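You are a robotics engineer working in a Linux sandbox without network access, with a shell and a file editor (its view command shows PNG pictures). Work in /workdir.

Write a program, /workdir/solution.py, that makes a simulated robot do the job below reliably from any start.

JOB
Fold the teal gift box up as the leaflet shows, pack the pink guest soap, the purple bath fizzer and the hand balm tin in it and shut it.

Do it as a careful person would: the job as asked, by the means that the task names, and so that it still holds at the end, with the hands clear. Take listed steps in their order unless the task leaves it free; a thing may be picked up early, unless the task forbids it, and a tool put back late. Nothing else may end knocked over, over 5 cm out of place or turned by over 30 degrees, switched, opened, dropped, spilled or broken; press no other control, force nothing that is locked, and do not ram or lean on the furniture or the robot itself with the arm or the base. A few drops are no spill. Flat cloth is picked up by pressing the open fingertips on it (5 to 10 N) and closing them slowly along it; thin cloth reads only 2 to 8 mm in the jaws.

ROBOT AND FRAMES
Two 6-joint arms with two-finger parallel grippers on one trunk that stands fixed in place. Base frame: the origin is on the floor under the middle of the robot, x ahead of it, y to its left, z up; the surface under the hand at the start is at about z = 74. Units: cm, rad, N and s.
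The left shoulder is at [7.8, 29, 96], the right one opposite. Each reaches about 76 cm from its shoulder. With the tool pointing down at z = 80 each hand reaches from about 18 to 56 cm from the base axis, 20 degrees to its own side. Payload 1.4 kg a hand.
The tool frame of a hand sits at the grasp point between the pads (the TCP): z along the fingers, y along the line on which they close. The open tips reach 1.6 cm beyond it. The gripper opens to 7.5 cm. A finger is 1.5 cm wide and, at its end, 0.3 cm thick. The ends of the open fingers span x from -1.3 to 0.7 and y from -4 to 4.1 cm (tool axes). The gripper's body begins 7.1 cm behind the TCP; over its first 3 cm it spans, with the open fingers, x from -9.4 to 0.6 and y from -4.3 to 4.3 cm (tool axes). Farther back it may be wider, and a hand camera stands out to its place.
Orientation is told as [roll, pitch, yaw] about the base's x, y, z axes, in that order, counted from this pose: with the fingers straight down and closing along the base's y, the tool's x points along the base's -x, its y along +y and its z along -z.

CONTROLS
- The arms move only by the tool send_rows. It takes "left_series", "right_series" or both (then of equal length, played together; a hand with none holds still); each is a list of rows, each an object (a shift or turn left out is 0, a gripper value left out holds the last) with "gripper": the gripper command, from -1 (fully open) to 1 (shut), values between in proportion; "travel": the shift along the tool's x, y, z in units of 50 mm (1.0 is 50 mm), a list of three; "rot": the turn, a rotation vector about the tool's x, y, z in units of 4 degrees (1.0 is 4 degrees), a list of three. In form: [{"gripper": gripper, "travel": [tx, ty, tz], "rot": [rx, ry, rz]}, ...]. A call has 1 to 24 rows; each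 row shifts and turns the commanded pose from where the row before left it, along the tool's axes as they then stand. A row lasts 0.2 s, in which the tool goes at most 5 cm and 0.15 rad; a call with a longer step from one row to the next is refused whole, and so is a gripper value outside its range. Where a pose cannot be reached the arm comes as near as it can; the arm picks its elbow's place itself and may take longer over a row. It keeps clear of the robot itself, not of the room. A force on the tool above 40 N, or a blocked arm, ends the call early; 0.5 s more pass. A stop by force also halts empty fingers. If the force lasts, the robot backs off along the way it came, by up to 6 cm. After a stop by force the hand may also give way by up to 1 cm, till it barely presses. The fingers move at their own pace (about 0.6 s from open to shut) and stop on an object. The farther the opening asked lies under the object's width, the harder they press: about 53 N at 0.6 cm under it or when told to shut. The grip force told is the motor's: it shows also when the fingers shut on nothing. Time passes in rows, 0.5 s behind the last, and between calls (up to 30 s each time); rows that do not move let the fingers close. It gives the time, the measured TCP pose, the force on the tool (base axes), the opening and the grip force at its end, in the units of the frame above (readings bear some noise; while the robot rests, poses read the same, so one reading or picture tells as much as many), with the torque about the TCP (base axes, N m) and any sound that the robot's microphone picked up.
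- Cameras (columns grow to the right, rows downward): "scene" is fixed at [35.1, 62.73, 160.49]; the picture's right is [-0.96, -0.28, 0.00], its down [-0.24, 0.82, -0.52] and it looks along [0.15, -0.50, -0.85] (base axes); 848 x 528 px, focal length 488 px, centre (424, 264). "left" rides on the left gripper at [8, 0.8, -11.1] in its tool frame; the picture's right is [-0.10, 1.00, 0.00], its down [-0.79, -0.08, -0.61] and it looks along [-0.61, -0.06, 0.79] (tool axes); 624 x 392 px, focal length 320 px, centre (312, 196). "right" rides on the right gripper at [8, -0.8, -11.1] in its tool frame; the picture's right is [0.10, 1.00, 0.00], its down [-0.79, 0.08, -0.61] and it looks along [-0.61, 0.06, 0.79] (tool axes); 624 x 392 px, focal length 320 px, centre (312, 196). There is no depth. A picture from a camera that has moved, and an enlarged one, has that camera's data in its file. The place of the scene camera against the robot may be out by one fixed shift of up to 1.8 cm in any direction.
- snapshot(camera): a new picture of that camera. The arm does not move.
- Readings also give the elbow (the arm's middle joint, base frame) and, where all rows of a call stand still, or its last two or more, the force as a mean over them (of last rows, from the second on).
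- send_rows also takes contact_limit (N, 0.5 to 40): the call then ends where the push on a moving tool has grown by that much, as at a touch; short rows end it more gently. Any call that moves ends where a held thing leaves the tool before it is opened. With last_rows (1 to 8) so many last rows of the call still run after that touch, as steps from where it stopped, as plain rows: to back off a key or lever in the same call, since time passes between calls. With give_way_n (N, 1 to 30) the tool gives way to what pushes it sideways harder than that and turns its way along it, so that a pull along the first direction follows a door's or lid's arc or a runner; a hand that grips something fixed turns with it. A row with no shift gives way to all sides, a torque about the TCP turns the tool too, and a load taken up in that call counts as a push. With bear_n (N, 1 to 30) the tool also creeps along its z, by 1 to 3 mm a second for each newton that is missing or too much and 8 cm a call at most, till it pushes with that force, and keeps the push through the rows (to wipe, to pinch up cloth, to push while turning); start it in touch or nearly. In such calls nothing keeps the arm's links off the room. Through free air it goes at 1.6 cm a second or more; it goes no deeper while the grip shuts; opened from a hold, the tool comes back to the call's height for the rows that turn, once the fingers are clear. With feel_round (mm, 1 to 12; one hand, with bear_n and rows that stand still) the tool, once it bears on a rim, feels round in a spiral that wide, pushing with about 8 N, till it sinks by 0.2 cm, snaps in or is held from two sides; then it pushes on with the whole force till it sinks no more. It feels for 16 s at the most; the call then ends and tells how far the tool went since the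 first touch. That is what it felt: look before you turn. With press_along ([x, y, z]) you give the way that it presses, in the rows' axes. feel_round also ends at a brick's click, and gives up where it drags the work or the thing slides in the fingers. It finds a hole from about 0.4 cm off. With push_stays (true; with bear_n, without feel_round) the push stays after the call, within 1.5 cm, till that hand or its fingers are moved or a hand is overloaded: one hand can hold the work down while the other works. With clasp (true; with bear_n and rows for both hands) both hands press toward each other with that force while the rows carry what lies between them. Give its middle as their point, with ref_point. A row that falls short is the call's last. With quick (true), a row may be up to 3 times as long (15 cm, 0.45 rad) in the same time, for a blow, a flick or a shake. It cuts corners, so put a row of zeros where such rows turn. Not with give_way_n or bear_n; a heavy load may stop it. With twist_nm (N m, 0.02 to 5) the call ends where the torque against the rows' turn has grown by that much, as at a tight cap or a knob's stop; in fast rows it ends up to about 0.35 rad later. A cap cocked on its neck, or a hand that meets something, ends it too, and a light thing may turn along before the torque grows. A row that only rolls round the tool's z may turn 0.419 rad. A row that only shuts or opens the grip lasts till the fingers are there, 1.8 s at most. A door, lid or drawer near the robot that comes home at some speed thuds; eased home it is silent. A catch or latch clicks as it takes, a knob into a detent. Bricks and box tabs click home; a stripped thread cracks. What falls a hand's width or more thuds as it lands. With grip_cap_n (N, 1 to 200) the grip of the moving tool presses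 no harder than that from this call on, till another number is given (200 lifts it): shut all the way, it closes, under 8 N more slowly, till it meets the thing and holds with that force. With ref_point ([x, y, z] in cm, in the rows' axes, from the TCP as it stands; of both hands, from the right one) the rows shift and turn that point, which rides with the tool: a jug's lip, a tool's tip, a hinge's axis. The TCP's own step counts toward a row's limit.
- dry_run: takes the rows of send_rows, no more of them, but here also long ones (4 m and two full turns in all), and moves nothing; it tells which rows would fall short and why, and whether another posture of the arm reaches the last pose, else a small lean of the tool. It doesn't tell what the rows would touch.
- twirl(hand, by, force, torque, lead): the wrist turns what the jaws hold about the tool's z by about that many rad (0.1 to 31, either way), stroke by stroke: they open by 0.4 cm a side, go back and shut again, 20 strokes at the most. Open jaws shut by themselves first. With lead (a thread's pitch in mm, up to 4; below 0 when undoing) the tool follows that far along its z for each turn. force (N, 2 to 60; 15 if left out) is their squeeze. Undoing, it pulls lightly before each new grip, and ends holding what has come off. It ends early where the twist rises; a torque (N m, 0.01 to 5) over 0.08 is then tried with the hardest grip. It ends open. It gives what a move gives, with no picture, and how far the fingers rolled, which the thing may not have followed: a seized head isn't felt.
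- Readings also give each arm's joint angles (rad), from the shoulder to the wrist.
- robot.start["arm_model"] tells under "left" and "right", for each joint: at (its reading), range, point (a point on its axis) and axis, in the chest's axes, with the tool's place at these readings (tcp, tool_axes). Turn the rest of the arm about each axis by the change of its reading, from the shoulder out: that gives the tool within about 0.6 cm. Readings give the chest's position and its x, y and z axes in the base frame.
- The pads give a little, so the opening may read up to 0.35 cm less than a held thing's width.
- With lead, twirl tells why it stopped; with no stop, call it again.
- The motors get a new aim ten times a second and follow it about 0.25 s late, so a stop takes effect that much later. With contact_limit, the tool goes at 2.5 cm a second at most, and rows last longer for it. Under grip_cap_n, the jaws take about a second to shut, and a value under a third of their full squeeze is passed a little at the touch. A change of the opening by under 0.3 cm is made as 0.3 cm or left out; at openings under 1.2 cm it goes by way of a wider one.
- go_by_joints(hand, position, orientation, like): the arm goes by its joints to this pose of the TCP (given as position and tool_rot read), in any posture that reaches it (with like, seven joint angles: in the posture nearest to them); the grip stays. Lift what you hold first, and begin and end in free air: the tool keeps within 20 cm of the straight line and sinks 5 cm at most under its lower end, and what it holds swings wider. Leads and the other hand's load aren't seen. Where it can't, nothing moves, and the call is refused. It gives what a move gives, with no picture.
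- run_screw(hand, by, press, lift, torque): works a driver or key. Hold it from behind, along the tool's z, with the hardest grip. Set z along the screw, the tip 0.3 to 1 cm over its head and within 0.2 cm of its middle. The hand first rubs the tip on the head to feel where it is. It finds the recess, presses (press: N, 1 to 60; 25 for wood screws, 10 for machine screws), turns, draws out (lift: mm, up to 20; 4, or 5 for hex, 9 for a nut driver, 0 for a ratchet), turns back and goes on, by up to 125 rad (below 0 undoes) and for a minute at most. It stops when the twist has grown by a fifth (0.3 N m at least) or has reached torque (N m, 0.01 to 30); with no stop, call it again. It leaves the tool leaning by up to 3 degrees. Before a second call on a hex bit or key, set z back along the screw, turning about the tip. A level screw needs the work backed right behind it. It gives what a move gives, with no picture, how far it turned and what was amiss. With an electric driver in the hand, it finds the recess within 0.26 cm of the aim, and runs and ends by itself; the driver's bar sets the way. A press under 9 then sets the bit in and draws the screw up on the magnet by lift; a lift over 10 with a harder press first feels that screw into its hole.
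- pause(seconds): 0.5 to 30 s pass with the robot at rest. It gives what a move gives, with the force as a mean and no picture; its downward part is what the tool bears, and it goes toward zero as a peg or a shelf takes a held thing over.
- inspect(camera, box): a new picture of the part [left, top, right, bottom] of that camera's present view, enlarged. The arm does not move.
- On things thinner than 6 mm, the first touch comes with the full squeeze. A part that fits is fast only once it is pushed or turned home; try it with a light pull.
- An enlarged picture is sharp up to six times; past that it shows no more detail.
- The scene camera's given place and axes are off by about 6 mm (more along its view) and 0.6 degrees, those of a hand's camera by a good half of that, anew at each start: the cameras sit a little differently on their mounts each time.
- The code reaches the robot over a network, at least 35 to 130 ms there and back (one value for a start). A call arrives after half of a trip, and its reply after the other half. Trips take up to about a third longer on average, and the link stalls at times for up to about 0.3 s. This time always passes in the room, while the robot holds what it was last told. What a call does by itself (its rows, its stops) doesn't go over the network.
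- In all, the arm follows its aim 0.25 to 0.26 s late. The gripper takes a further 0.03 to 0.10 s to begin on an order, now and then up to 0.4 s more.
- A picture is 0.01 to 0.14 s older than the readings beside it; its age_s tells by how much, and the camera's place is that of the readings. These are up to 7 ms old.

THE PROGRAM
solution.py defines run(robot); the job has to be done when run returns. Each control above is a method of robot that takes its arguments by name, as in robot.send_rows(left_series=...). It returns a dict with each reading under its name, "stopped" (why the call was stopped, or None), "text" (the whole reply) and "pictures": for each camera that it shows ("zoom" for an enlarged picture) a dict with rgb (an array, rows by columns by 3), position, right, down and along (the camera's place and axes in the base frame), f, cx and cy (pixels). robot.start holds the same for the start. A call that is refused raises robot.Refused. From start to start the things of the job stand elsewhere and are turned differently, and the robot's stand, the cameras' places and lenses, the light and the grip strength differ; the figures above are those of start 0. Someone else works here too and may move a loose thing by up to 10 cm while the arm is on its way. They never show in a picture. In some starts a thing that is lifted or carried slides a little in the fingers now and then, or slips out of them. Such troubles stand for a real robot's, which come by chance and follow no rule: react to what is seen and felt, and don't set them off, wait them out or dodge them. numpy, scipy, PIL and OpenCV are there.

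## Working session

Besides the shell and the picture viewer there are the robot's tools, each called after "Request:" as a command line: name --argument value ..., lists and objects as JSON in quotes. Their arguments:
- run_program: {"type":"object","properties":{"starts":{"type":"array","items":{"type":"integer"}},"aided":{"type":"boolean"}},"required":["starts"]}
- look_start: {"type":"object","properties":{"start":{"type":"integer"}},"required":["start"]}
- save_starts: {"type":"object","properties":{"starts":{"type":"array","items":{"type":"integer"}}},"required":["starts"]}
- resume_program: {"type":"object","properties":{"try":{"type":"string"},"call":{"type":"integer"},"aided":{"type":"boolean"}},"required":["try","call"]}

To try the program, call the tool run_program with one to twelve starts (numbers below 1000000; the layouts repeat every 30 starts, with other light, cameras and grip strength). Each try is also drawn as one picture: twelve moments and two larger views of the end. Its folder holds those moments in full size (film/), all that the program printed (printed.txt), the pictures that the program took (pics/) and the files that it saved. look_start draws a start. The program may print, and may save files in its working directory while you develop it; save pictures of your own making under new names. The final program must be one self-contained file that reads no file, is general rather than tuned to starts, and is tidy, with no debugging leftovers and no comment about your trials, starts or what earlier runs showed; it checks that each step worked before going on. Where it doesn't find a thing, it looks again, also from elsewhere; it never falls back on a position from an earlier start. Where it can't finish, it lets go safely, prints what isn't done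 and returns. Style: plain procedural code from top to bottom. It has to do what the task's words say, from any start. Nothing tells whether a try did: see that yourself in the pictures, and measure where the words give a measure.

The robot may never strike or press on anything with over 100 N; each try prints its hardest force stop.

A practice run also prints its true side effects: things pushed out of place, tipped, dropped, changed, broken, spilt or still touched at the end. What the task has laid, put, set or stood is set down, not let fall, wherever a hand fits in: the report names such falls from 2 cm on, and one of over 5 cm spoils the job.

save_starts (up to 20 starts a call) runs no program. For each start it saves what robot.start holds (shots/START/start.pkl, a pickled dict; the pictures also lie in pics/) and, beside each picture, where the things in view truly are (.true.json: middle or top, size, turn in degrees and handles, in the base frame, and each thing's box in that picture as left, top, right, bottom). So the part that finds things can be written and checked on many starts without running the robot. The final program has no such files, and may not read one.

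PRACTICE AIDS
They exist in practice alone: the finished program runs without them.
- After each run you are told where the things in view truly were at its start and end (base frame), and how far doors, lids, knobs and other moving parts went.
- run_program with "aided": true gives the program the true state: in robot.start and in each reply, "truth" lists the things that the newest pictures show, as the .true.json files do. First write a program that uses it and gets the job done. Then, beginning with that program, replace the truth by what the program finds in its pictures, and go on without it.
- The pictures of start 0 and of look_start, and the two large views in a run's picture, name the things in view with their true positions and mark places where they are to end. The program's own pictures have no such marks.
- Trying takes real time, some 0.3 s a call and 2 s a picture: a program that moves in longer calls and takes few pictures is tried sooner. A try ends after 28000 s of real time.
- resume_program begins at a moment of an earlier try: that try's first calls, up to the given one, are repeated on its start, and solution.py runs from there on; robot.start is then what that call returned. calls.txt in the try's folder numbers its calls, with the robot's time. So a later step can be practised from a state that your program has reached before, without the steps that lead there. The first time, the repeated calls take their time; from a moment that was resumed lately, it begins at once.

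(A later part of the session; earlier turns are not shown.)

View /tmp/verify.png

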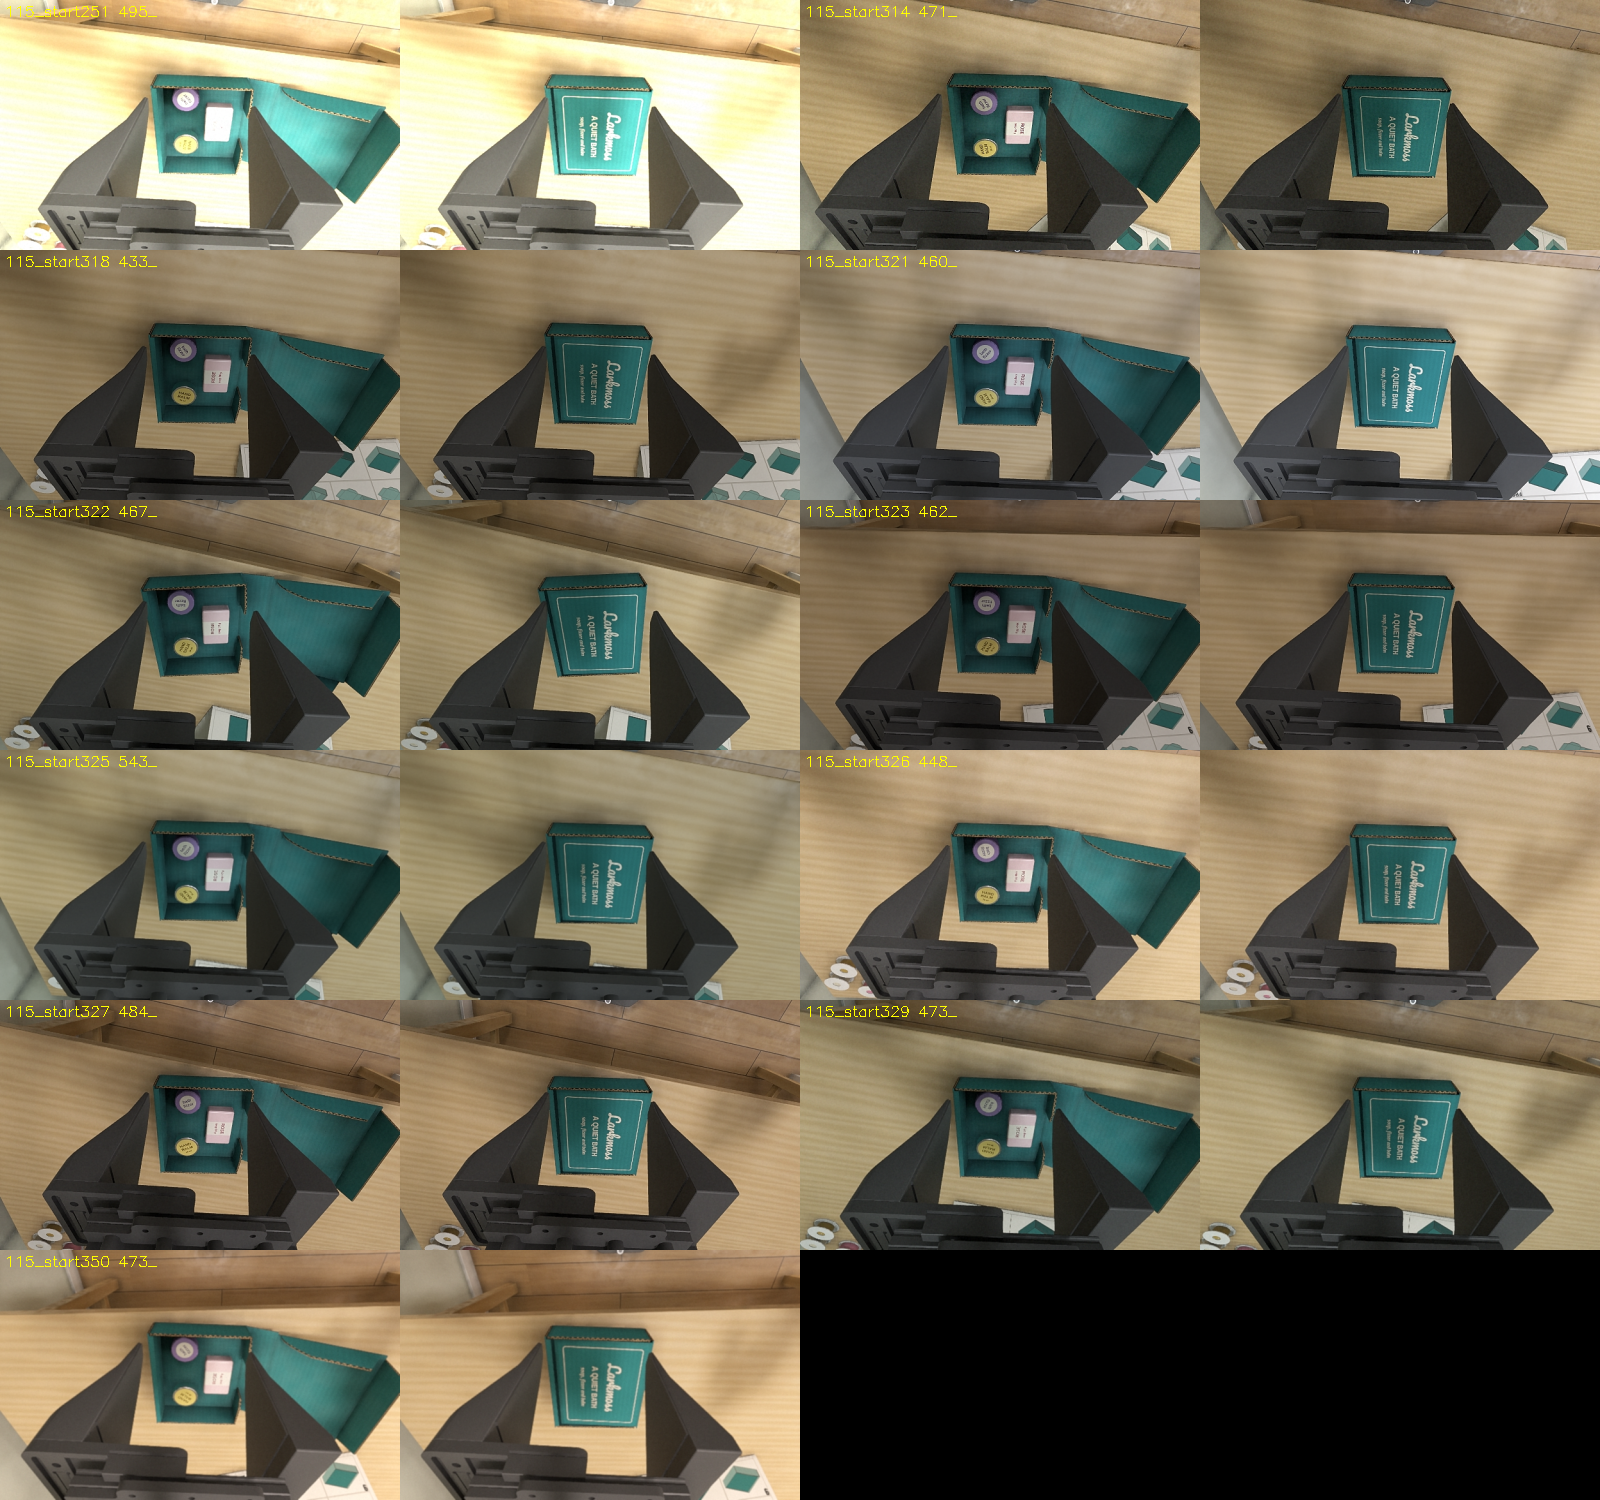

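Request:
run_program --starts '[420,421,422,423,424,425,426,427,428,429]'

```text
start 420: the program ran to its end; ended at 955 s after 437 calls; force stops 0; side effects: none; picture: runs/116_start420/film.png
truly, at the start (base frame, cm): teal gift box middle [43.5, 18.0, 74.1], turned -11.0 degrees; pink guest soap middle [41.5, -5.8, 75.2], turned 159.0 degrees; teal gift box inside top [43.5, 18.2, 74.3], turned -11.0 degrees; purple bath fizzer middle [43.3, -21.9, 75.1], turned -155.0 degrees; hand balm tin middle [57.3, -14.0, 75.0], turned -154.0 degrees; teal gift box left side middle [31.4, 20.4, 74.1], turned to 0.0 degrees (shut 90.0, open 0.0); teal gift box left front ear middle [29.3, 9.9, 74.1], turned to -0.0 degrees (shut 90.0, open 0.0); teal gift box inner wall middle [40.2, 1.6, 74.1], turned to -0.0 degrees (shut 90.0, open 0.0); teal gift box left back ear middle [33.6, 31.0, 74.1], turned to 0.0 degrees (shut 90.0, open 0.0); teal gift box front wall middle [41.4, 7.4, 74.1], turned to -0.0 degrees (shut 90.0, open 0.0); teal gift box wall top middle [40.8, 4.5, 74.1], turned to -0.0 degrees (shut 90.0, open 0.0); teal gift box back wall middle [45.6, 28.6, 74.1], turned to -0.0 degrees (shut 90.0, open 0.0); teal gift box left lid wing middle [36.7, 41.3, 74.1], turned to 0.0 degrees (shut 90.0, open 0.0); teal gift box right front ear middle [53.5, 5.0, 74.1], turned to -0.0 degrees (shut 90.0, open 0.0); teal gift box right side middle [55.6, 15.6, 74.1], turned to 0.0 degrees (shut 90.0, open 0.0); teal gift box lid middle [47.7, 38.7, 74.1], turned to 0.0 degrees (shut 90.0, open 0.0)
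truly, at the end (base frame, cm): teal gift box left lid wing middle [32.8, -5.7, 77.1], turned to 98.7 degrees (shut 90.0, open 0.0); teal gift box left side middle [32.1, -6.2, 76.8], turned to 89.7 degrees (shut 90.0, open 0.0); teal gift box lid middle [41.7, -4.8, 79.2], turned to 94.3 degrees (shut 90.0, open 0.0); teal gift box left back ear middle [34.5, 1.8, 76.8], turned to 89.5 degrees (shut 90.0, open 0.0); teal gift box wall top middle [42.3, -13.4, 79.5], turned to 87.0 degrees (shut 90.0, open 0.0); teal gift box inner wall middle [42.2, -13.0, 76.9], turned to 92.3 degrees (shut 90.0, open 0.0); teal gift box lid flap middle [42.2, -12.5, 76.7], turned to 85.5 degrees (shut 90.0, open 0.0); teal gift box front wall middle [42.3, -13.7, 76.8], turned to 89.5 degrees (shut 90.0, open 0.0); teal gift box back wall middle [41.2, 2.7, 76.8], turned to 87.8 degrees (shut 90.0, open 0.0); teal gift box right side middle [51.4, -4.9, 76.8], turned to 89.7 degrees (shut 90.0, open 0.0)
truly, parts that move: teal gift box left side turns from 90 (shut) to 0 (open) degrees: 0 at the start, 0 to 161.5 on the way, 89.7 at the end; teal gift box left front ear turns from 90 (shut) to 0 (open) degrees: -0 at the start, -78.9 to 148 on the way, 89.6 at the end; teal gift box inner wall turns from 90 (shut) to 0 (open) degrees: -0 at the start, -0 to 109 on the way, 92.3 at the end; teal gift box left back ear turns from 90 (shut) to 0 (open) degrees: 0 at the start, -78.9 to 156.4 on the way, 89.5 at the end; teal gift box front wall turns from 90 (shut) to 0 (open) degrees: -0 at the start, -0.6 to 90.5 on the way, 89.5 at the end; teal gift box wall top turns from 90 (shut) to 0 (open) degrees: -0 at the start, -0.1 to 97.4 on the way, 87 at the end; teal gift box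 back wall turns from 90 (shut) to 0 (open) degrees: -0 at the start, -0.5 to 90.5 on the way, 87.8 at the end; teal gift box left lid wing turns from 90 (shut) to 0 (open) degrees: 0 at the start, 0 to 171.8 on the way, 98.7 at the end
The box is folded, packed and shut.

start 421: the program ran to its end; ended at 945 s after 454 calls; force stops 0; side effects: none; picture: runs/116_start421/film.png
truly, at the start (base frame, cm): teal gift box middle [54.2, 24.8, 74.1], turned 31.0 degrees; pink guest soap middle [62.9, -3.1, 75.2], turned -98.0 degrees; teal gift box inside top [54.1, 25.0, 74.3], turned 31.0 degrees; purple bath fizzer middle [51.6, -2.7, 75.1], turned -151.0 degrees; hand balm tin middle [66.6, -12.1, 75.0], turned 176.0 degrees; teal gift box left back ear middle [38.1, 27.7, 74.1], turned to 0.0 degrees (shut 90.0, open 0.0); teal gift box left side middle [43.6, 18.5, 74.1], turned to 0.0 degrees (shut 90.0, open 0.0); teal gift box left lid wing middle [33.4, 37.4, 74.1], turned to 0.0 degrees (shut 90.0, open 0.0); teal gift box back wall middle [48.6, 34.1, 74.1], turned to -0.0 degrees (shut 90.0, open 0.0); teal gift box lid middle [43.2, 42.9, 74.1], turned to 0.0 degrees (shut 90.0, open 0.0); teal gift box left front ear middle [49.2, 9.3, 74.1], turned to -0.0 degrees (shut 90.0, open 0.0); teal gift box lid flap middle [38.2, 51.3, 74.1], turned to 0.0 degrees (shut 90.0, open 0.0); teal gift box front wall middle [59.8, 15.5, 74.1], turned to -0.0 degrees (shut 90.0, open 0.0); teal gift box wall top middle [61.3, 13.0, 74.1], turned to -0.0 degrees (shut 90.0, open 0.0); teal gift box right back ear middle [59.1, 40.4, 74.1], turned to 0.0 degrees (shut 90.0, open 0.0); teal gift box right lid wing middle [52.7, 49.0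, 74.1], turned to 0.0 degrees (shut 90.0, open 0.0)
truly, at the end (base frame, cm): teal gift box left side middle [37.4, -5.9, 76.8], turned to 90.1 degrees (shut 90.0, open 0.0); teal gift box left lid wing middle [38.2, -5.4, 77.2], turned to 98.7 degrees (shut 90.0, open 0.0); teal gift box left back ear middle [39.8, 2.1, 76.8], turned to 89.5 degrees (shut 90.0, open 0.0); teal gift box lid middle [47.0, -4.5, 79.2], turned to 94.0 degrees (shut 90.0, open 0.0); teal gift box wall top middle [47.6, -13.0, 79.4], turned to 93.8 degrees (shut 90.0, open 0.0); teal gift box lid flap middle [47.6, -12.2, 76.8], turned to 85.8 degrees (shut 90.0, open 0.0); teal gift box inner wall middle [47.6, -12.7, 76.8], turned to 85.4 degrees (shut 90.0, open 0.0); teal gift box front wall middle [47.6, -13.4, 76.8], turned to 89.5 degrees (shut 90.0, open 0.0); teal gift box back wall middle [46.5, 3.0, 76.8], turned to 87.8 degrees (shut 90.0, open 0.0); teal gift box right side middle [56.7, -4.5, 76.8], turned to 89.7 degrees (shut 90.0, open 0.0)
truly, parts that move: teal gift box left back ear turns from 90 (shut) to 0 (open) degrees: 0 at the start, -78.9 to 148.5 on the way, 89.5 at the end; teal gift box left side turns from 90 (shut) to 0 (open) degrees: 0 at the start, -6.1 to 161.6 on the way, 90.1 at the end; teal gift box left lid wing turns from 90 (shut) to 0 (open) degrees: 0 at the start, 0 to 172 on the way, 98.7 at the end; teal gift box back wall turns from 90 (shut) to 0 (open) degrees: -0 at the start, -0.8 to 90.5 on the way, 87.8 at the end; teal gift box lid turns from 90 (shut) to 0 (open) degrees: 0 at the start, -1.1 to 94.2 on the way, 94 at the end; teal gift box left front ear turns from 90 (shut) to 0 (open) degrees: -0 at the start, -78.9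 to 149 on the way, 89.6 at the end; teal gift box lid flap turns from 90 (shut) to 0 (open) degrees: 0 at the start, 0 to 127.6 on the way, 85.8 at the end; teal gift box front wall turns from 90 (shut) to 0 (open) degrees: -0 at the start, -1.3 to 90.5 on the way, 89.5 at the end
The box is folded, packed and shut.

start 422: the program ran to its end; ended at 940 s after 432 calls; force stops 0; side effects: none; picture: runs/116_start422/film.png
truly, at the start (base frame, cm): teal gift box middle [38.1, 13.1, 74.1], turned -27.0 degrees; pink guest soap middle [52.1, -16.4, 75.2], turned -11.0 degrees; teal gift box inside top [38.2, 13.2, 74.3], turned -27.0 degrees; purple bath fizzer middle [35.2, -14.7, 75.1], turned 91.0 degrees; hand balm tin middle [55.1, -6.9, 75.0], turned -87.0 degrees; teal gift box left side middle [27.2, 18.7, 74.1], turned to 0.0 degrees (shut 90.0, open 0.0); teal gift box front wall middle [33.2, 3.4, 74.1], turned to -0.0 degrees (shut 90.0, open 0.0); teal gift box left front ear middle [22.3, 9.1, 74.1], turned to -0.0 degrees (shut 90.0, open 0.0); teal gift box wall top middle [31.8, 0.8, 74.1], turned to -0.0 degrees (shut 90.0, open 0.0); teal gift box inner wall middle [30.5, -1.8, 74.1], turned to -0.0 degrees (shut 90.0, open 0.0); teal gift box back wall middle [43.1, 22.7, 74.1], turned to -0.0 degrees (shut 90.0, open 0.0); teal gift box left back ear middle [32.1, 28.3, 74.1], turned to 0.0 degrees (shut 90.0, open 0.0); teal gift box right side middle [49.1, 7.5, 74.1], turned to 0.0 degrees (shut 90.0, open 0.0); teal gift box right front ear middle [44.2, -2.1, 74.1], turned to -0.0 degrees (shut 90.0, open 0.0); teal gift box right back ear middle [54.0, 17.0, 74.1], turned to 0.0 degrees (shut 90.0, open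 0.0); teal gift box lid middle [47.8, 31.9, 74.1], turned to 0.0 degrees (shut 90.0, open 0.0)
truly, at the end (base frame, cm): teal gift box left lid wing middle [33.4, -5.9, 77.1], turned to 98.4 degrees (shut 90.0, open 0.0); teal gift box left side middle [32.6, -6.4, 76.8], turned to 89.7 degrees (shut 90.0, open 0.0); teal gift box lid middle [42.2, -5.3, 79.1], turned to 94.6 degrees (shut 90.0, open 0.0); teal gift box left back ear middle [35.2, 1.5, 76.8], turned to 89.5 degrees (shut 90.0, open 0.0); teal gift box wall top middle [42.6, -13.9, 79.5], turned to 89.5 degrees (shut 90.0, open 0.0); teal gift box inner wall middle [42.6, -13.5, 76.8], turned to 89.7 degrees (shut 90.0, open 0.0); teal gift box lid flap middle [42.6, -13.0, 76.6], turned to 85.1 degrees (shut 90.0, open 0.0); teal gift box front wall middle [42.6, -14.2, 76.8], turned to 89.5 degrees (shut 90.0, open 0.0); teal gift box back wall middle [41.9, 2.2, 76.8], turned to 87.8 degrees (shut 90.0, open 0.0); teal gift box right side middle [51.9, -5.6, 76.8], turned to 90.0 degrees (shut 90.0, open 0.0)
truly, parts that move: teal gift box left side turns from 90 (shut) to 0 (open) degrees: 0 at the start, 0 to 161.6 on the way, 89.7 at the end; teal gift box front wall turns from 90 (shut) to 0 (open) degrees: -0 at the start, -1.9 to 90.5 on the way, 89.5 at the end; teal gift box left front ear turns from 90 (shut) to 0 (open) degrees: -0 at the start, -78.9 to 156.6 on the way, 89.6 at the end; teal gift box wall top turns from 90 (shut) to 0 (open) degrees: -0 at the start, -0.1 to 97.6 on the way, 89.5 at the end; teal gift box inner wall turns from 90 (shut) to 0 (open) degrees: -0 at the start, -0 to 108.9 on the way, 89.7 at the end; teal gift box back wall turns from 90 (shut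) to 0 (open) degrees: -0 at the start, -1.3 to 90.5 on the way, 87.8 at the end; teal gift box left back ear turns from 90 (shut) to 0 (open) degrees: 0 at the start, -78.9 to 159.3 on the way, 89.5 at the end; teal gift box right side turns from 90 (shut) to 0 (open) degrees: 0 at the start, 0 to 161.6 on the way, 90 at the end
The box is folded, packed and shut.

start 423: the program ran to its end; ended at 897 s after 411 calls; force stops 0; side effects: none; picture: runs/116_start423/film.png
truly, at the start (base frame, cm): teal gift box middle [48.8, 18.4, 74.1], turned 22.0 degrees; pink guest soap middle [57.4, -26.8, 75.2], turned -153.0 degrees; teal gift box inside top [48.7, 18.6, 74.3], turned 22.0 degrees; purple bath fizzer middle [56.6, -13.9, 75.1], turned 150.0 degrees; hand balm tin middle [66.9, -18.8, 75.0], turned 170.0 degrees; teal gift box left side middle [37.4, 13.9, 74.1], turned to 0.0 degrees (shut 90.0, open 0.0); teal gift box left back ear middle [33.4, 23.8, 74.1], turned to 0.0 degrees (shut 90.0, open 0.0); teal gift box left front ear middle [41.4, 3.9, 74.1], turned to -0.0 degrees (shut 90.0, open 0.0); teal gift box left lid wing middle [30.4, 34.2, 74.1], turned to 0.0 degrees (shut 90.0, open 0.0); teal gift box back wall middle [44.8, 28.5, 74.1], turned to -0.0 degrees (shut 90.0, open 0.0); teal gift box front wall middle [52.8, 8.4, 74.1], turned to -0.0 degrees (shut 90.0, open 0.0); teal gift box wall top middle [54.0, 5.6, 74.1], turned to -0.0 degrees (shut 90.0, open 0.0); teal gift box inner wall middle [55.0, 2.9, 74.1], turned to -0.0 degrees (shut 90.0, open 0.0); teal gift box lid middle [40.9, 38.0, 74.1], turned to -0.0 degrees (shut 90.0, open 0.0); teal gift box right side middle [60.2, 23.0, 74.1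], turned to 0.0 degrees (shut 90.0, open 0.0)
truly, at the end (base frame, cm): teal gift box left lid wing middle [33.7, -7.2, 77.1], turned to 99.0 degrees (shut 90.0, open 0.0); teal gift box left side middle [33.0, -7.7, 76.8], turned to 89.7 degrees (shut 90.0, open 0.0); teal gift box left back ear middle [35.7, 0.3, 76.8], turned to 89.5 degrees (shut 90.0, open 0.0); teal gift box lid middle [42.6, -6.7, 79.2], turned to 94.3 degrees (shut 90.0, open 0.0); teal gift box wall top middle [42.8, -15.3, 79.4], turned to 93.1 degrees (shut 90.0, open 0.0); teal gift box lid flap middle [42.8, -14.4, 76.7], turned to 85.5 degrees (shut 90.0, open 0.0); teal gift box inner wall middle [42.8, -14.9, 76.8], turned to 86.1 degrees (shut 90.0, open 0.0); teal gift box front wall middle [42.8, -15.6, 76.8], turned to 89.5 degrees (shut 90.0, open 0.0); teal gift box back wall middle [42.4, 0.8, 76.8], turned to 87.8 degrees (shut 90.0, open 0.0); teal gift box right side middle [52.3, -7.2, 76.8], turned to 90.2 degrees (shut 90.0, open 0.0)
truly, parts that move: teal gift box left side turns from 90 (shut) to 0 (open) degrees: 0 at the start, -4.9 to 161.5 on the way, 89.7 at the end; teal gift box left back ear turns from 90 (shut) to 0 (open) degrees: 0 at the start, -78.9 to 146.2 on the way, 89.5 at the end; teal gift box left front ear turns from 90 (shut) to 0 (open) degrees: -0 at the start, -78.9 to 154.4 on the way, 89.6 at the end; teal gift box left lid wing turns from 90 (shut) to 0 (open) degrees: 0 at the start, 0 to 172 on the way, 99 at the end; teal gift box back wall turns from 90 (shut) to 0 (open) degrees: -0 at the start, -1.6 to 90.5 on the way, 87.8 at the end; teal gift box front wall turns from 90 (shut) to 0 (open) degrees: -0 at the start, -1.5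 to 90.5 on the way, 89.5 at the end; teal gift box wall top turns from 90 (shut) to 0 (open) degrees: -0 at the start, -0.1 to 97.3 on the way, 93.1 at the end; teal gift box inner wall turns from 90 (shut) to 0 (open) degrees: -0 at the start, -0 to 104.4 on the way, 86.1 at the end
The box is folded, packed and shut.

start 424: the program ran to its end; ended at 894 s after 420 calls; force stops 0; side effects: none; picture: runs/116_start424/film.png
truly, at the start (base frame, cm): teal gift box middle [44.8, 10.0, 74.1], turned 21.0 degrees; pink guest soap middle [28.5, -8.1, 75.2], turned 30.0 degrees; teal gift box inside top [44.8, 10.1, 74.3], turned 21.0 degrees; purple bath fizzer middle [62.3, -15.3, 75.1], turned -79.0 degrees; hand balm tin middle [44.8, -24.2, 75.0], turned 58.0 degrees; teal gift box left back ear middle [29.5, 15.6, 74.1], turned to 0.0 degrees (shut 90.0, open 0.0); teal gift box left side middle [33.3, 5.6, 74.1], turned to 0.0 degrees (shut 90.0, open 0.0); teal gift box left front ear middle [37.2, -4.5, 74.1], turned to -0.0 degrees (shut 90.0, open 0.0); teal gift box back wall middle [41.0, 20.1, 74.1], turned to -0.0 degrees (shut 90.0, open 0.0); teal gift box left lid wing middle [26.7, 26.0, 74.1], turned to 0.0 degrees (shut 90.0, open 0.0); teal gift box inner wall middle [50.8, -5.7, 74.1], turned to -0.0 degrees (shut 90.0, open 0.0); teal gift box wall top middle [49.7, -2.9, 74.1], turned to -0.0 degrees (shut 90.0, open 0.0); teal gift box lid middle [37.3, 29.7, 74.1], turned to 0.0 degrees (shut 90.0, open 0.0); teal gift box front wall middle [48.7, -0.1, 74.1], turned to -0.0 degrees (shut 90.0, open 0.0); teal gift box right back ear middle [52.5, 24.4, 74.1], turned to 0.0 degrees (shut 90.0, open 0.0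); teal gift box right side middle [56.3, 14.4, 74.1], turned to 0.0 degrees (shut 90.0, open 0.0)
truly, at the end (base frame, cm): teal gift box left lid wing middle [31.0, -6.2, 77.1], turned to 98.4 degrees (shut 90.0, open 0.0); teal gift box left side middle [30.3, -6.7, 76.8], turned to 89.7 degrees (shut 90.0, open 0.0); teal gift box lid middle [39.9, -5.5, 79.2], turned to 94.4 degrees (shut 90.0, open 0.0); teal gift box left back ear middle [32.8, 1.3, 76.8], turned to 89.5 degrees (shut 90.0, open 0.0); teal gift box wall top middle [40.3, -14.1, 79.4], turned to 93.6 degrees (shut 90.0, open 0.0); teal gift box inner wall middle [40.3, -13.7, 76.8], turned to 85.6 degrees (shut 90.0, open 0.0); teal gift box lid flap middle [40.3, -13.2, 76.7], turned to 85.4 degrees (shut 90.0, open 0.0); teal gift box front wall middle [40.4, -14.4, 76.8], turned to 89.5 degrees (shut 90.0, open 0.0); teal gift box back wall middle [39.5, 2.0, 76.8], turned to 87.8 degrees (shut 90.0, open 0.0); teal gift box right side middle [49.6, -5.7, 76.8], turned to 90.0 degrees (shut 90.0, open 0.0)
truly, parts that move: teal gift box left back ear turns from 90 (shut) to 0 (open) degrees: 0 at the start, -78.9 to 160.3 on the way, 89.5 at the end; teal gift box left side turns from 90 (shut) to 0 (open) degrees: 0 at the start, 0 to 161.6 on the way, 89.7 at the end; teal gift box left front ear turns from 90 (shut) to 0 (open) degrees: -0 at the start, -78.9 to 147.9 on the way, 89.6 at the end; teal gift box back wall turns from 90 (shut) to 0 (open) degrees: -0 at the start, -1.4 to 90.5 on the way, 87.8 at the end; teal gift box left lid wing turns from 90 (shut) to 0 (open) degrees: 0 at the start, 0 to 172 on the way, 98.4 at the end; teal gift box inner wall turns from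 90 (shut) to 0 (open) degrees: -0 at the start, -0 to 109.4 on the way, 85.6 at the end; teal gift box wall top turns from 90 (shut) to 0 (open) degrees: -0 at the start, -0 to 97.8 on the way, 93.6 at the end; teal gift box lid turns from 90 (shut) to 0 (open) degrees: 0 at the start, -1.3 to 94.7 on the way, 94.4 at the end
The box is folded, packed and shut.

start 425: the program ran to its end; ended at 978 s after 465 calls; force stops 0; side effects: none; picture: runs/116_start425/film.png
truly, at the start (base frame, cm): teal gift box middle [40.3, 14.0, 74.1], turned -25.0 degrees; pink guest soap middle [27.7, -12.7, 75.2], turned -155.0 degrees; teal gift box inside top [40.4, 14.1, 74.3], turned -25.0 degrees; purple bath fizzer middle [46.4, -19.9, 75.1], turned 36.0 degrees; hand balm tin middle [51.9, -7.7, 75.0], turned -65.0 degrees; teal gift box left side middle [29.2, 19.2, 74.1], turned to 0.0 degrees (shut 90.0, open 0.0); teal gift box left front ear middle [24.6, 9.4, 74.1], turned to -0.0 degrees (shut 90.0, open 0.0); teal gift box front wall middle [35.8, 4.1, 74.1], turned to -0.0 degrees (shut 90.0, open 0.0); teal gift box wall top middle [34.5, 1.4, 74.1], turned to -0.0 degrees (shut 90.0, open 0.0); teal gift box inner wall middle [33.2, -1.2, 74.1], turned to -0.0 degrees (shut 90.0, open 0.0); teal gift box left back ear middle [33.8, 28.9, 74.1], turned to 0.0 degrees (shut 90.0, open 0.0); teal gift box back wall middle [44.9, 23.8, 74.1], turned to -0.0 degrees (shut 90.0, open 0.0); teal gift box right side middle [51.5, 8.7, 74.1], turned to 0.0 degrees (shut 90.0, open 0.0); teal gift box right front ear middle [46.9, -1.0, 74.1], turned to -0.0 degrees (shut 90.0, open 0.0); teal gift box right back ear middle [56.1, 18.5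, 74.1], turned to 0.0 degrees (shut 90.0, open 0.0); teal gift box left lid wing middle [39.3, 38.2, 74.1], turned to 0.0 degrees (shut 90.0, open 0.0)
truly, at the end (base frame, cm): teal gift box left lid wing middle [32.3, -6.3, 77.1], turned to 98.3 degrees (shut 90.0, open 0.0); teal gift box left side middle [31.5, -6.8, 76.8], turned to 89.7 degrees (shut 90.0, open 0.0); teal gift box lid middle [41.1, -5.7, 79.1], turned to 94.7 degrees (shut 90.0, open 0.0); teal gift box left back ear middle [34.2, 1.2, 76.8], turned to 89.5 degrees (shut 90.0, open 0.0); teal gift box wall top middle [41.4, -14.3, 79.4], turned to 91.8 degrees (shut 90.0, open 0.0); teal gift box inner wall middle [41.4, -13.9, 76.8], turned to 87.4 degrees (shut 90.0, open 0.0); teal gift box lid flap middle [41.4, -13.5, 76.6], turned to 85.1 degrees (shut 90.0, open 0.0); teal gift box front wall middle [41.5, -14.6, 76.8], turned to 89.5 degrees (shut 90.0, open 0.0); teal gift box back wall middle [40.9, 1.8, 76.8], turned to 87.8 degrees (shut 90.0, open 0.0); teal gift box right side middle [50.8, -6.1, 76.8], turned to 89.7 degrees (shut 90.0, open 0.0)
truly, parts that move: teal gift box left side turns from 90 (shut) to 0 (open) degrees: 0 at the start, 0 to 161.5 on the way, 89.7 at the end; teal gift box left front ear turns from 90 (shut) to 0 (open) degrees: -0 at the start, -78.9 to 149.6 on the way, 89.6 at the end; teal gift box front wall turns from 90 (shut) to 0 (open) degrees: -0 at the start, -2.4 to 90.5 on the way, 89.5 at the end; teal gift box wall top turns from 90 (shut) to 0 (open) degrees: -0 at the start, -0.1 to 97.4 on the way, 91.8 at the end; teal gift box inner wall turns from 90 (shut) to 0 (open) degrees: -0 at the start, -0 to 112.4 on the way, 87.4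 at the end; teal gift box left back ear turns from 90 (shut) to 0 (open) degrees: 0 at the start, -78.9 to 160.8 on the way, 89.5 at the end; teal gift box back wall turns from 90 (shut) to 0 (open) degrees: -0 at the start, -1.2 to 90.5 on the way, 87.8 at the end; teal gift box right side turns from 90 (shut) to 0 (open) degrees: 0 at the start, 0 to 161.5 on the way, 89.7 at the end
Trouble with the soap: stopped in row 7 (right hand): the held thing left the tool; the commanded pose is now the measured one.
Trouble with an ear: the card isn't in the fingers.
The box is folded, packed and shut.

start 426: the program ran to its end; ended at 871 s after 416 calls; force stops 0; side effects: none; picture: runs/116_start426/film.png
truly, at the start (base frame, cm): teal gift box middle [41.8, 10.7, 74.1], turned 22.0 degrees; pink guest soap middle [35.2, -20.5, 75.2], turned 167.0 degrees; teal gift box inside top [41.7, 10.8, 74.3], turned 22.0 degrees; purple bath fizzer middle [34.1, -35.7, 75.1], turned 1.0 degrees; hand balm tin middle [60.3, -18.3, 75.0], turned -156.0 degrees; teal gift box left side middle [30.4, 6.0, 74.1], turned to 0.0 degrees (shut 90.0, open 0.0); teal gift box left back ear middle [26.3, 15.9, 74.1], turned to 0.0 degrees (shut 90.0, open 0.0); teal gift box left front ear middle [34.5, -4.0, 74.1], turned to -0.0 degrees (shut 90.0, open 0.0); teal gift box back wall middle [37.7, 20.7, 74.1], turned to -0.0 degrees (shut 90.0, open 0.0); teal gift box front wall middle [45.9, 0.7, 74.1], turned to -0.0 degrees (shut 90.0, open 0.0); teal gift box left lid wing middle [23.2, 26.2, 74.1], turned to 0.0 degrees (shut 90.0, open 0.0); teal gift box wall top middle [47.1, -2.1, 74.1], turned to -0.0 degrees (shut 90.0, open 0.0); teal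 gift box inner wall middle [48.2, -4.8, 74.1], turned to -0.0 degrees (shut 90.0, open 0.0); teal gift box lid middle [33.7, 30.2, 74.1], turned to 0.0 degrees (shut 90.0, open 0.0); teal gift box right side middle [53.2, 15.4, 74.1], turned to 0.0 degrees (shut 90.0, open 0.0); teal gift box right back ear middle [49.0, 25.3, 74.1], turned to 0.0 degrees (shut 90.0, open 0.0)
truly, at the end (base frame, cm): teal gift box left lid wing middle [31.4, -5.9, 77.1], turned to 98.7 degrees (shut 90.0, open 0.0); teal gift box left side middle [30.6, -6.4, 76.8], turned to 89.7 degrees (shut 90.0, open 0.0); teal gift box lid middle [40.2, -5.2, 79.1], turned to 94.7 degrees (shut 90.0, open 0.0); teal gift box left back ear middle [33.1, 1.6, 76.8], turned to 89.5 degrees (shut 90.0, open 0.0); teal gift box wall top middle [40.7, -13.7, 79.4], turned to 93.6 degrees (shut 90.0, open 0.0); teal gift box inner wall middle [40.6, -13.3, 76.8], turned to 85.6 degrees (shut 90.0, open 0.0); teal gift box lid flap middle [40.6, -12.9, 76.6], turned to 85.1 degrees (shut 90.0, open 0.0); teal gift box front wall middle [40.7, -14.1, 76.8], turned to 89.5 degrees (shut 90.0, open 0.0); teal gift box back wall middle [39.8, 2.4, 76.8], turned to 87.8 degrees (shut 90.0, open 0.0); teal gift box right side middle [49.9, -5.4, 76.8], turned to 89.9 degrees (shut 90.0, open 0.0)
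truly, parts that move: teal gift box left side turns from 90 (shut) to 0 (open) degrees: 0 at the start, 0 to 161.7 on the way, 89.7 at the end; teal gift box left back ear turns from 90 (shut) to 0 (open) degrees: 0 at the start, -78.9 to 161 on the way, 89.5 at the end; teal gift box left front ear turns from 90 (shut) to 0 (open) degrees: -0 at the start, -78.9 to 148.7 on the way, 89.6 at the end; teal gift box back wall turns from 90 (shut) to 0 (open) degrees: -0 at the start, -0.7 to 90.5 on the way, 87.8 at the end; teal gift box front wall turns from 90 (shut) to 0 (open) degrees: -0 at the start, -1.2 to 90.5 on the way, 89.5 at the end; teal gift box left lid wing turns from 90 (shut) to 0 (open) degrees: 0 at the start, 0 to 172 on the way, 98.7 at the end; teal gift box wall top turns from 90 (shut) to 0 (open) degrees: -0 at the start, -0.1 to 97.4 on the way, 93.6 at the end; teal gift box inner wall turns from 90 (shut) to 0 (open) degrees: -0 at the start, -0 to 108.1 on the way, 85.6 at the end
The box is folded, packed and shut.

start 427: the program ran to its end; ended at 981 s after 456 calls; force stops 0; side effects: none; picture: runs/116_start427/film.png
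truly, at the start (base frame, cm): teal gift box middle [38.5, 31.3, 74.1], turned -35.0 degrees; pink guest soap middle [36.0, -3.5, 75.2], turned 18.0 degrees; teal gift box inside top [38.6, 31.4, 74.3], turned -35.0 degrees; purple bath fizzer middle [45.2, 2.2, 75.1], turned 44.0 degrees; hand balm tin middle [54.6, -18.2, 75.0], turned 67.0 degrees; teal gift box front wall middle [32.2, 22.5, 74.1], turned to -0.0 degrees (shut 90.0, open 0.0); teal gift box wall top middle [30.5, 20.0, 74.1], turned to -0.0 degrees (shut 90.0, open 0.0); teal gift box inner wall middle [28.8, 17.6, 74.1], turned to -0.0 degrees (shut 90.0, open 0.0); teal gift box left front ear middle [22.2, 29.6, 74.1], turned to -0.0 degrees (shut 90.0, open 0.0); teal gift box right front ear middle [42.3, 15.4, 74.1], turned to -0.0 degrees (shut 90.0, open 0.0); teal gift box left side middle [28.4, 38.4, 74.1], turned to 0.0 degrees (shut 90.0, open 0.0); teal gift box right side middle [48.5, 24.2, 74.1], turned to 0.0 degrees (shut 90.0, open 0.0); teal gift box back wall middle [44.7, 40.1, 74.1], turned to -0.0 degrees (shut 90.0, open 0.0); teal gift box left back ear middle [34.7, 47.2, 74.1], turned to 0.0 degrees (shut 90.0, open 0.0); teal gift box right back ear middle [54.7, 32.9, 74.1], turned to 0.0 degrees (shut 90.0, open 0.0); teal gift box lid middle [50.7, 48.5, 74.1], turned to 0.0 degrees (shut 90.0, open 0.0)
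truly, at the end (base frame, cm): teal gift box left lid wing middle [32.4, -5.9, 77.1], turned to 98.8 degrees (shut 90.0, open 0.0); teal gift box left side middle [31.7, -6.5, 76.8], turned to 89.7 degrees (shut 90.0, open 0.0); teal gift box lid middle [41.2, -5.0, 79.1], turned to 94.6 degrees (shut 90.0, open 0.0); teal gift box left back ear middle [34.0, 1.6, 76.8], turned to 89.5 degrees (shut 90.0, open 0.0); teal gift box wall top middle [41.9, -13.6, 79.4], turned to 93.5 degrees (shut 90.0, open 0.0); teal gift box inner wall middle [41.9, -13.2, 76.8], turned to 85.7 degrees (shut 90.0, open 0.0); teal gift box lid flap middle [41.8, -12.7, 76.6], turned to 85.2 degrees (shut 90.0, open 0.0); teal gift box front wall middle [41.9, -13.9, 76.8], turned to 89.5 degrees (shut 90.0, open 0.0); teal gift box back wall middle [40.7, 2.5, 76.8], turned to 87.8 degrees (shut 90.0, open 0.0); teal gift box right side middle [50.9, -5.0, 76.8], turned to 89.7 degrees (shut 90.0, open 0.0)
truly, parts that move: teal gift box front wall turns from 90 (shut) to 0 (open) degrees: -0 at the start, -1.3 to 90.5 on the way, 89.5 at the end; teal gift box wall top turns from 90 (shut) to 0 (open) degrees: -0 at the start, -0.1 to 97.6 on the way, 93.5 at the end; teal gift box inner wall turns from 90 (shut) to 0 (open) degrees: -0 at the start, -0 to 108.9 on the way, 85.7 at the end; teal gift box left front ear turns from 90 (shut) to 0 (open) degrees: -0 at the start, -78.9 to 147.4 on the way, 89.6 at the end; teal gift box right front ear turns from 90 (shut) to 0 (open) degrees: -0 at the start, -78.9 to 119.8 on the way, 89.6 at the end; teal gift box left side turns from 90 (shut) to 0 (open) degrees: 0 at the start, 0 to 161.5 on the way, 89.7 at the end; teal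 gift box right side turns from 90 (shut) to 0 (open) degrees: 0 at the start, 0 to 161.6 on the way, 89.7 at the end; teal gift box back wall turns from 90 (shut) to 0 (open) degrees: -0 at the start, -1.1 to 90.5 on the way, 87.8 at the end
The box is folded, packed and shut.

start 428: the program ran to its end; ended at 1057 s after 513 calls; force stops 0; side effects: none; picture: runs/116_start428/film.png
truly, at the start (base frame, cm): teal gift box middle [53.0, 31.0, 74.1], turned 126.0 degrees; pink guest soap middle [57.4, -9.9, 75.2], turned 166.0 degrees; teal gift box inside top [52.9, 30.9, 74.3], turned 126.0 degrees; purple bath fizzer middle [33.7, -15.8, 75.1], turned -110.0 degrees; hand balm tin middle [51.2, -17.9, 75.0], turned 108.0 degrees; teal gift box lid flap middle [28.1, 12.7, 74.1], turned to 0.0 degrees (shut 90.0, open 0.0); teal gift box lid middle [36.0, 18.5, 74.1], turned to 0.0 degrees (shut 90.0, open 0.0); teal gift box right lid wing middle [29.1, 27.4, 74.1], turned to 0.0 degrees (shut 90.0, open 0.0); teal gift box left lid wing middle [42.4, 9.3, 74.1], turned to 0.0 degrees (shut 90.0, open 0.0); teal gift box back wall middle [44.3, 24.6, 74.1], turned to -0.0 degrees (shut 90.0, open 0.0); teal gift box right back ear middle [37.1, 34.6, 74.1], turned to 0.0 degrees (shut 90.0, open 0.0); teal gift box left back ear middle [51.6, 14.7, 74.1], turned to 0.0 degrees (shut 90.0, open 0.0); teal gift box right side middle [45.7, 40.9, 74.1], turned to 0.0 degrees (shut 90.0, open 0.0); teal gift box left side middle [60.3, 21.1, 74.1], turned to -0.0 degrees (shut 90.0, open 0.0)
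truly, at the end (base frame, cm): teal gift box left lid wing middle [31.6, -6.4, 77.3], turned to 98.8 degrees (shut 90.0, open 0.0); teal gift box left side middle [30.9, -6.9, 76.8], turned to 89.7 degrees (shut 90.0, open 0.0); teal gift box lid middle [40.5, -5.7, 79.3], turned to 93.1 degrees (shut 90.0, open 0.0); teal gift box left back ear middle [33.4, 1.1, 76.8], turned to 89.5 degrees (shut 90.0, open 0.0); teal gift box wall top middle [40.9, -14.2, 79.4], turned to 93.6 degrees (shut 90.0, open 0.0); teal gift box lid flap middle [40.9, -13.4, 77.0], turned to 86.7 degrees (shut 90.0, open 0.0); teal gift box inner wall middle [40.9, -13.8, 76.8], turned to 85.6 degrees (shut 90.0, open 0.0); teal gift box front wall middle [40.9, -14.6, 76.8], turned to 89.5 degrees (shut 90.0, open 0.0); teal gift box back wall middle [40.1, 1.9, 76.8], turned to 87.7 degrees (shut 90.0, open 0.0); teal gift box right side middle [50.2, -5.9, 76.8], turned to 89.7 degrees (shut 90.0, open 0.0)
truly, parts that move: teal gift box lid flap turns from 90 (shut) to 0 (open) degrees: 0 at the start, 0 to 128.5 on the way, 86.7 at the end; teal gift box lid turns from 90 (shut) to 0 (open) degrees: 0 at the start, -1.4 to 94.1 on the way, 93.1 at the end; teal gift box right lid wing turns from 90 (shut) to 0 (open) degrees: 0 at the start, 0 to 172 on the way, 99.1 at the end; teal gift box left lid wing turns from 90 (shut) to 0 (open) degrees: 0 at the start, 0 to 172 on the way, 98.8 at the end; teal gift box back wall turns from 90 (shut) to 0 (open) degrees: -0 at the start, -2.1 to 90.5 on the way, 87.7 at the end; teal gift box right back ear turns from 90 (shut) to 0 (open) degrees: 0 at the start, -78.9 to 119.1 on the way, 89.5 at the end; teal gift box left back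 ear turns from 90 (shut) to 0 (open) degrees: 0 at the start, -78.9 to 151.3 on the way, 89.5 at the end; teal gift box right side turns from 90 (shut) to 0 (open) degrees: 0 at the start, 0 to 161.6 on the way, 89.7 at the end
Trouble with the fizzer: stopped in row 7 (right hand): the held thing left the tool; the commanded pose is now the measured one.
Trouble with the fizzer: it isn't in the fingers.
Trouble with the fizzer: it stood on its edge.
The box is folded, packed and shut.

start 429: the program ran to its end; ended at 200 s after 126 calls; force stops 0; side effects: none; picture: runs/116_start429/film.png
truly, at the start (base frame, cm): teal gift box middle [48.1, 11.8, 74.1], turned 18.0 degrees; pink guest soap middle [27.8, -25.7, 75.2], turned 158.0 degrees; teal gift box inside top [48.0, 12.0, 74.3], turned 18.0 degrees; purple bath fizzer middle [37.7, -14.0, 75.1], turned -139.0 degrees; hand balm tin middle [62.2, -19.1, 75.0], turned -160.0 degrees; teal gift box left side middle [36.4, 8.0, 74.1], turned to 0.0 degrees (shut 90.0, open 0.0); teal gift box left back ear middle [33.1, 18.2, 74.1], turned to 0.0 degrees (shut 90.0, open 0.0); teal gift box left front ear middle [39.7, -2.2, 74.1], turned to -0.0 degrees (shut 90.0, open 0.0); teal gift box left lid wing middle [30.8, 28.8, 74.1], turned to 0.0 degrees (shut 90.0, open 0.0); teal gift box back wall middle [44.7, 22.1, 74.1], turned to -0.0 degrees (shut 90.0, open 0.0); teal gift box front wall middle [51.4, 1.5, 74.1], turned to -0.0 degrees (shut 90.0, open 0.0); teal gift box wall top middle [52.4, -1.3, 74.1], turned to -0.0 degrees (shut 90.0, open 0.0); teal gift box inner wall middle [53.3, -4.1, 74.1], turned to -0.0 degrees (shut 90.0, open 0.0); teal gift box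 lid middle [41.6, 31.9, 74.1], turned to 0.0 degrees (shut 90.0, open 0.0); teal gift box right side middle [59.8, 15.6, 74.1], turned to 0.0 degrees (shut 90.0, open 0.0); teal gift box right back ear middle [56.5, 25.9, 74.1], turned to 0.0 degrees (shut 90.0, open 0.0)
truly, at the end (base frame, cm): teal gift box middle [48.1, 11.8, 74.1], turned 18.0 degrees; pink guest soap middle [28.5, -26.0, 75.2], turned 158.0 degrees; teal gift box inside top [48.0, 12.0, 74.3], turned 18.0 degrees; purple bath fizzer middle [37.7, -14.0, 75.1], turned -139.0 degrees; hand balm tin middle [62.2, -19.1, 75.0], turned -160.0 degrees; teal gift box left back ear middle [33.1, 18.2, 74.1], turned to 0.0 degrees (shut 90.0, open 0.0); teal gift box left lid wing middle [30.8, 28.8, 74.1], turned to 0.0 degrees (shut 90.0, open 0.0); teal gift box left side middle [36.4, 8.0, 74.1], turned to 0.0 degrees (shut 90.0, open 0.0); teal gift box lid middle [41.6, 31.9, 74.1], turned to 0.0 degrees (shut 90.0, open 0.0); teal gift box back wall middle [44.7, 22.1, 74.1], turned to -0.0 degrees (shut 90.0, open 0.0); teal gift box lid flap middle [38.5, 41.3, 74.1], turned to 0.0 degrees (shut 90.0, open 0.0); teal gift box left front ear middle [39.7, -2.2, 74.1], turned to -0.0 degrees (shut 90.0, open 0.0); teal gift box right lid wing middle [52.1, 35.7, 74.1], turned to 0.0 degrees (shut 90.0, open 0.0); teal gift box right back ear middle [56.5, 25.9, 74.1], turned to 0.0 degrees (shut 90.0, open 0.0); teal gift box front wall middle [51.4, 1.5, 74.1], turned to -0.0 degrees (shut 90.0, open 0.0); teal gift box right side middle [59.8, 15.6, 74.1], turned to 0.0 degrees (shut 90.0, open 0.0)
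truly, parts that move: teal gift box left side turns from 90 (shut) to 0 (open) degrees: 0 at the start, 0 to 0 on the way, 0 at the end; teal gift box left back ear turns from 90 (shut) to 0 (open) degrees: 0 at the start, 0 to 0 on the way, 0 at the end; teal gift box left front ear turns from 90 (shut) to 0 (open) degrees: -0 at the start, -0 to -0 on the way, -0 at the end; teal gift box left lid wing turns from 90 (shut) to 0 (open) degrees: 0 at the start, 0 to 0 on the way, 0 at the end; teal gift box back wall turns from 90 (shut) to 0 (open) degrees: -0 at the start, -0 to -0 on the way, -0 at the end; teal gift box front wall turns from 90 (shut) to 0 (open) degrees: -0 at the start, -0 to -0 on the way, -0 at the end; teal gift box wall top turns from 90 (shut) to 0 (open) degrees: -0 at the start, -0 to -0 on the way, -0 at the end; teal gift box inner wall turns from 90 (shut) to 0 (open) degrees: -0 at the start, -0 to -0 on the way, -0 at the end
Trouble with the soap: it isn't in the fingers.
Trouble with the soap: it isn't where it was.
Trouble with the soap: it isn't where it was.
Trouble with the soap: it isn't where it was.
Trouble with the soap: it isn't where it was.
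Trouble with the soap: it isn't where it was.
Trouble with the soap: it isn't where it was.
Trouble with the soap: it isn't where it was.
Trouble with the soap: it isn't where it was.
Stopped, since the soap didn't get to its place. Not done: making room, the side walls, the ears, the front wall, the lid's creases, packing, shutting the box.
```

```bash
cd /workdir && ls runs/116_start429/pics | grep -v json | sed -n 17,40p | tr '\n' ' '; cat mont.py; python3 mont.py 116_start429 right 10 6 3 /workdir/a.png
```

```text
036_right.png 039_right.png 041_right.png 044_right.png 046_right.png 049_right.png 051_right.png 054_left.png 056_right.png 065_left.png 066_right.png 068_right.png 071_right.png 076_left.png 077_right.png 079_right.png 082_right.png 087_left.png 088_right.png 090_right.png 093_right.png 097_left.png 098_right.png 101_right.png import sys,glob,cv2,numpy as np
# mont.py RUN pattern first count [cols]
r=sys.argv[1]; pics=sorted(glob.glob(f'/workdir/runs/{r}/pics/*{sys.argv[2]}.png'),key=lambda p:int(p.split('/')[-1].split('_')[0]))
a=int(sys.argv[3]); n=int(sys.argv[4]); cols=int(sys.argv[5]) if len(sys.argv)>5 else 3
sel=pics[a:][:n]; ims=[]
for p in sel:
    im=cv2.resize(cv2.imread(p),(468,294),interpolation=cv2.INTER_AREA); cv2.putText(im,p.split('/')[-1],(4,16),0,.5,(0,255,255),1); ims.append(im)
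while len(ims)%cols: ims.append(ims[0]*0)
cv2.imwrite(sys.argv[6] if len(sys.argv)>6 else '/tmp/m.png',np.vstack([np.hstack(ims[i:i+cols]) for i in range(0,len(ims),cols)]))
```

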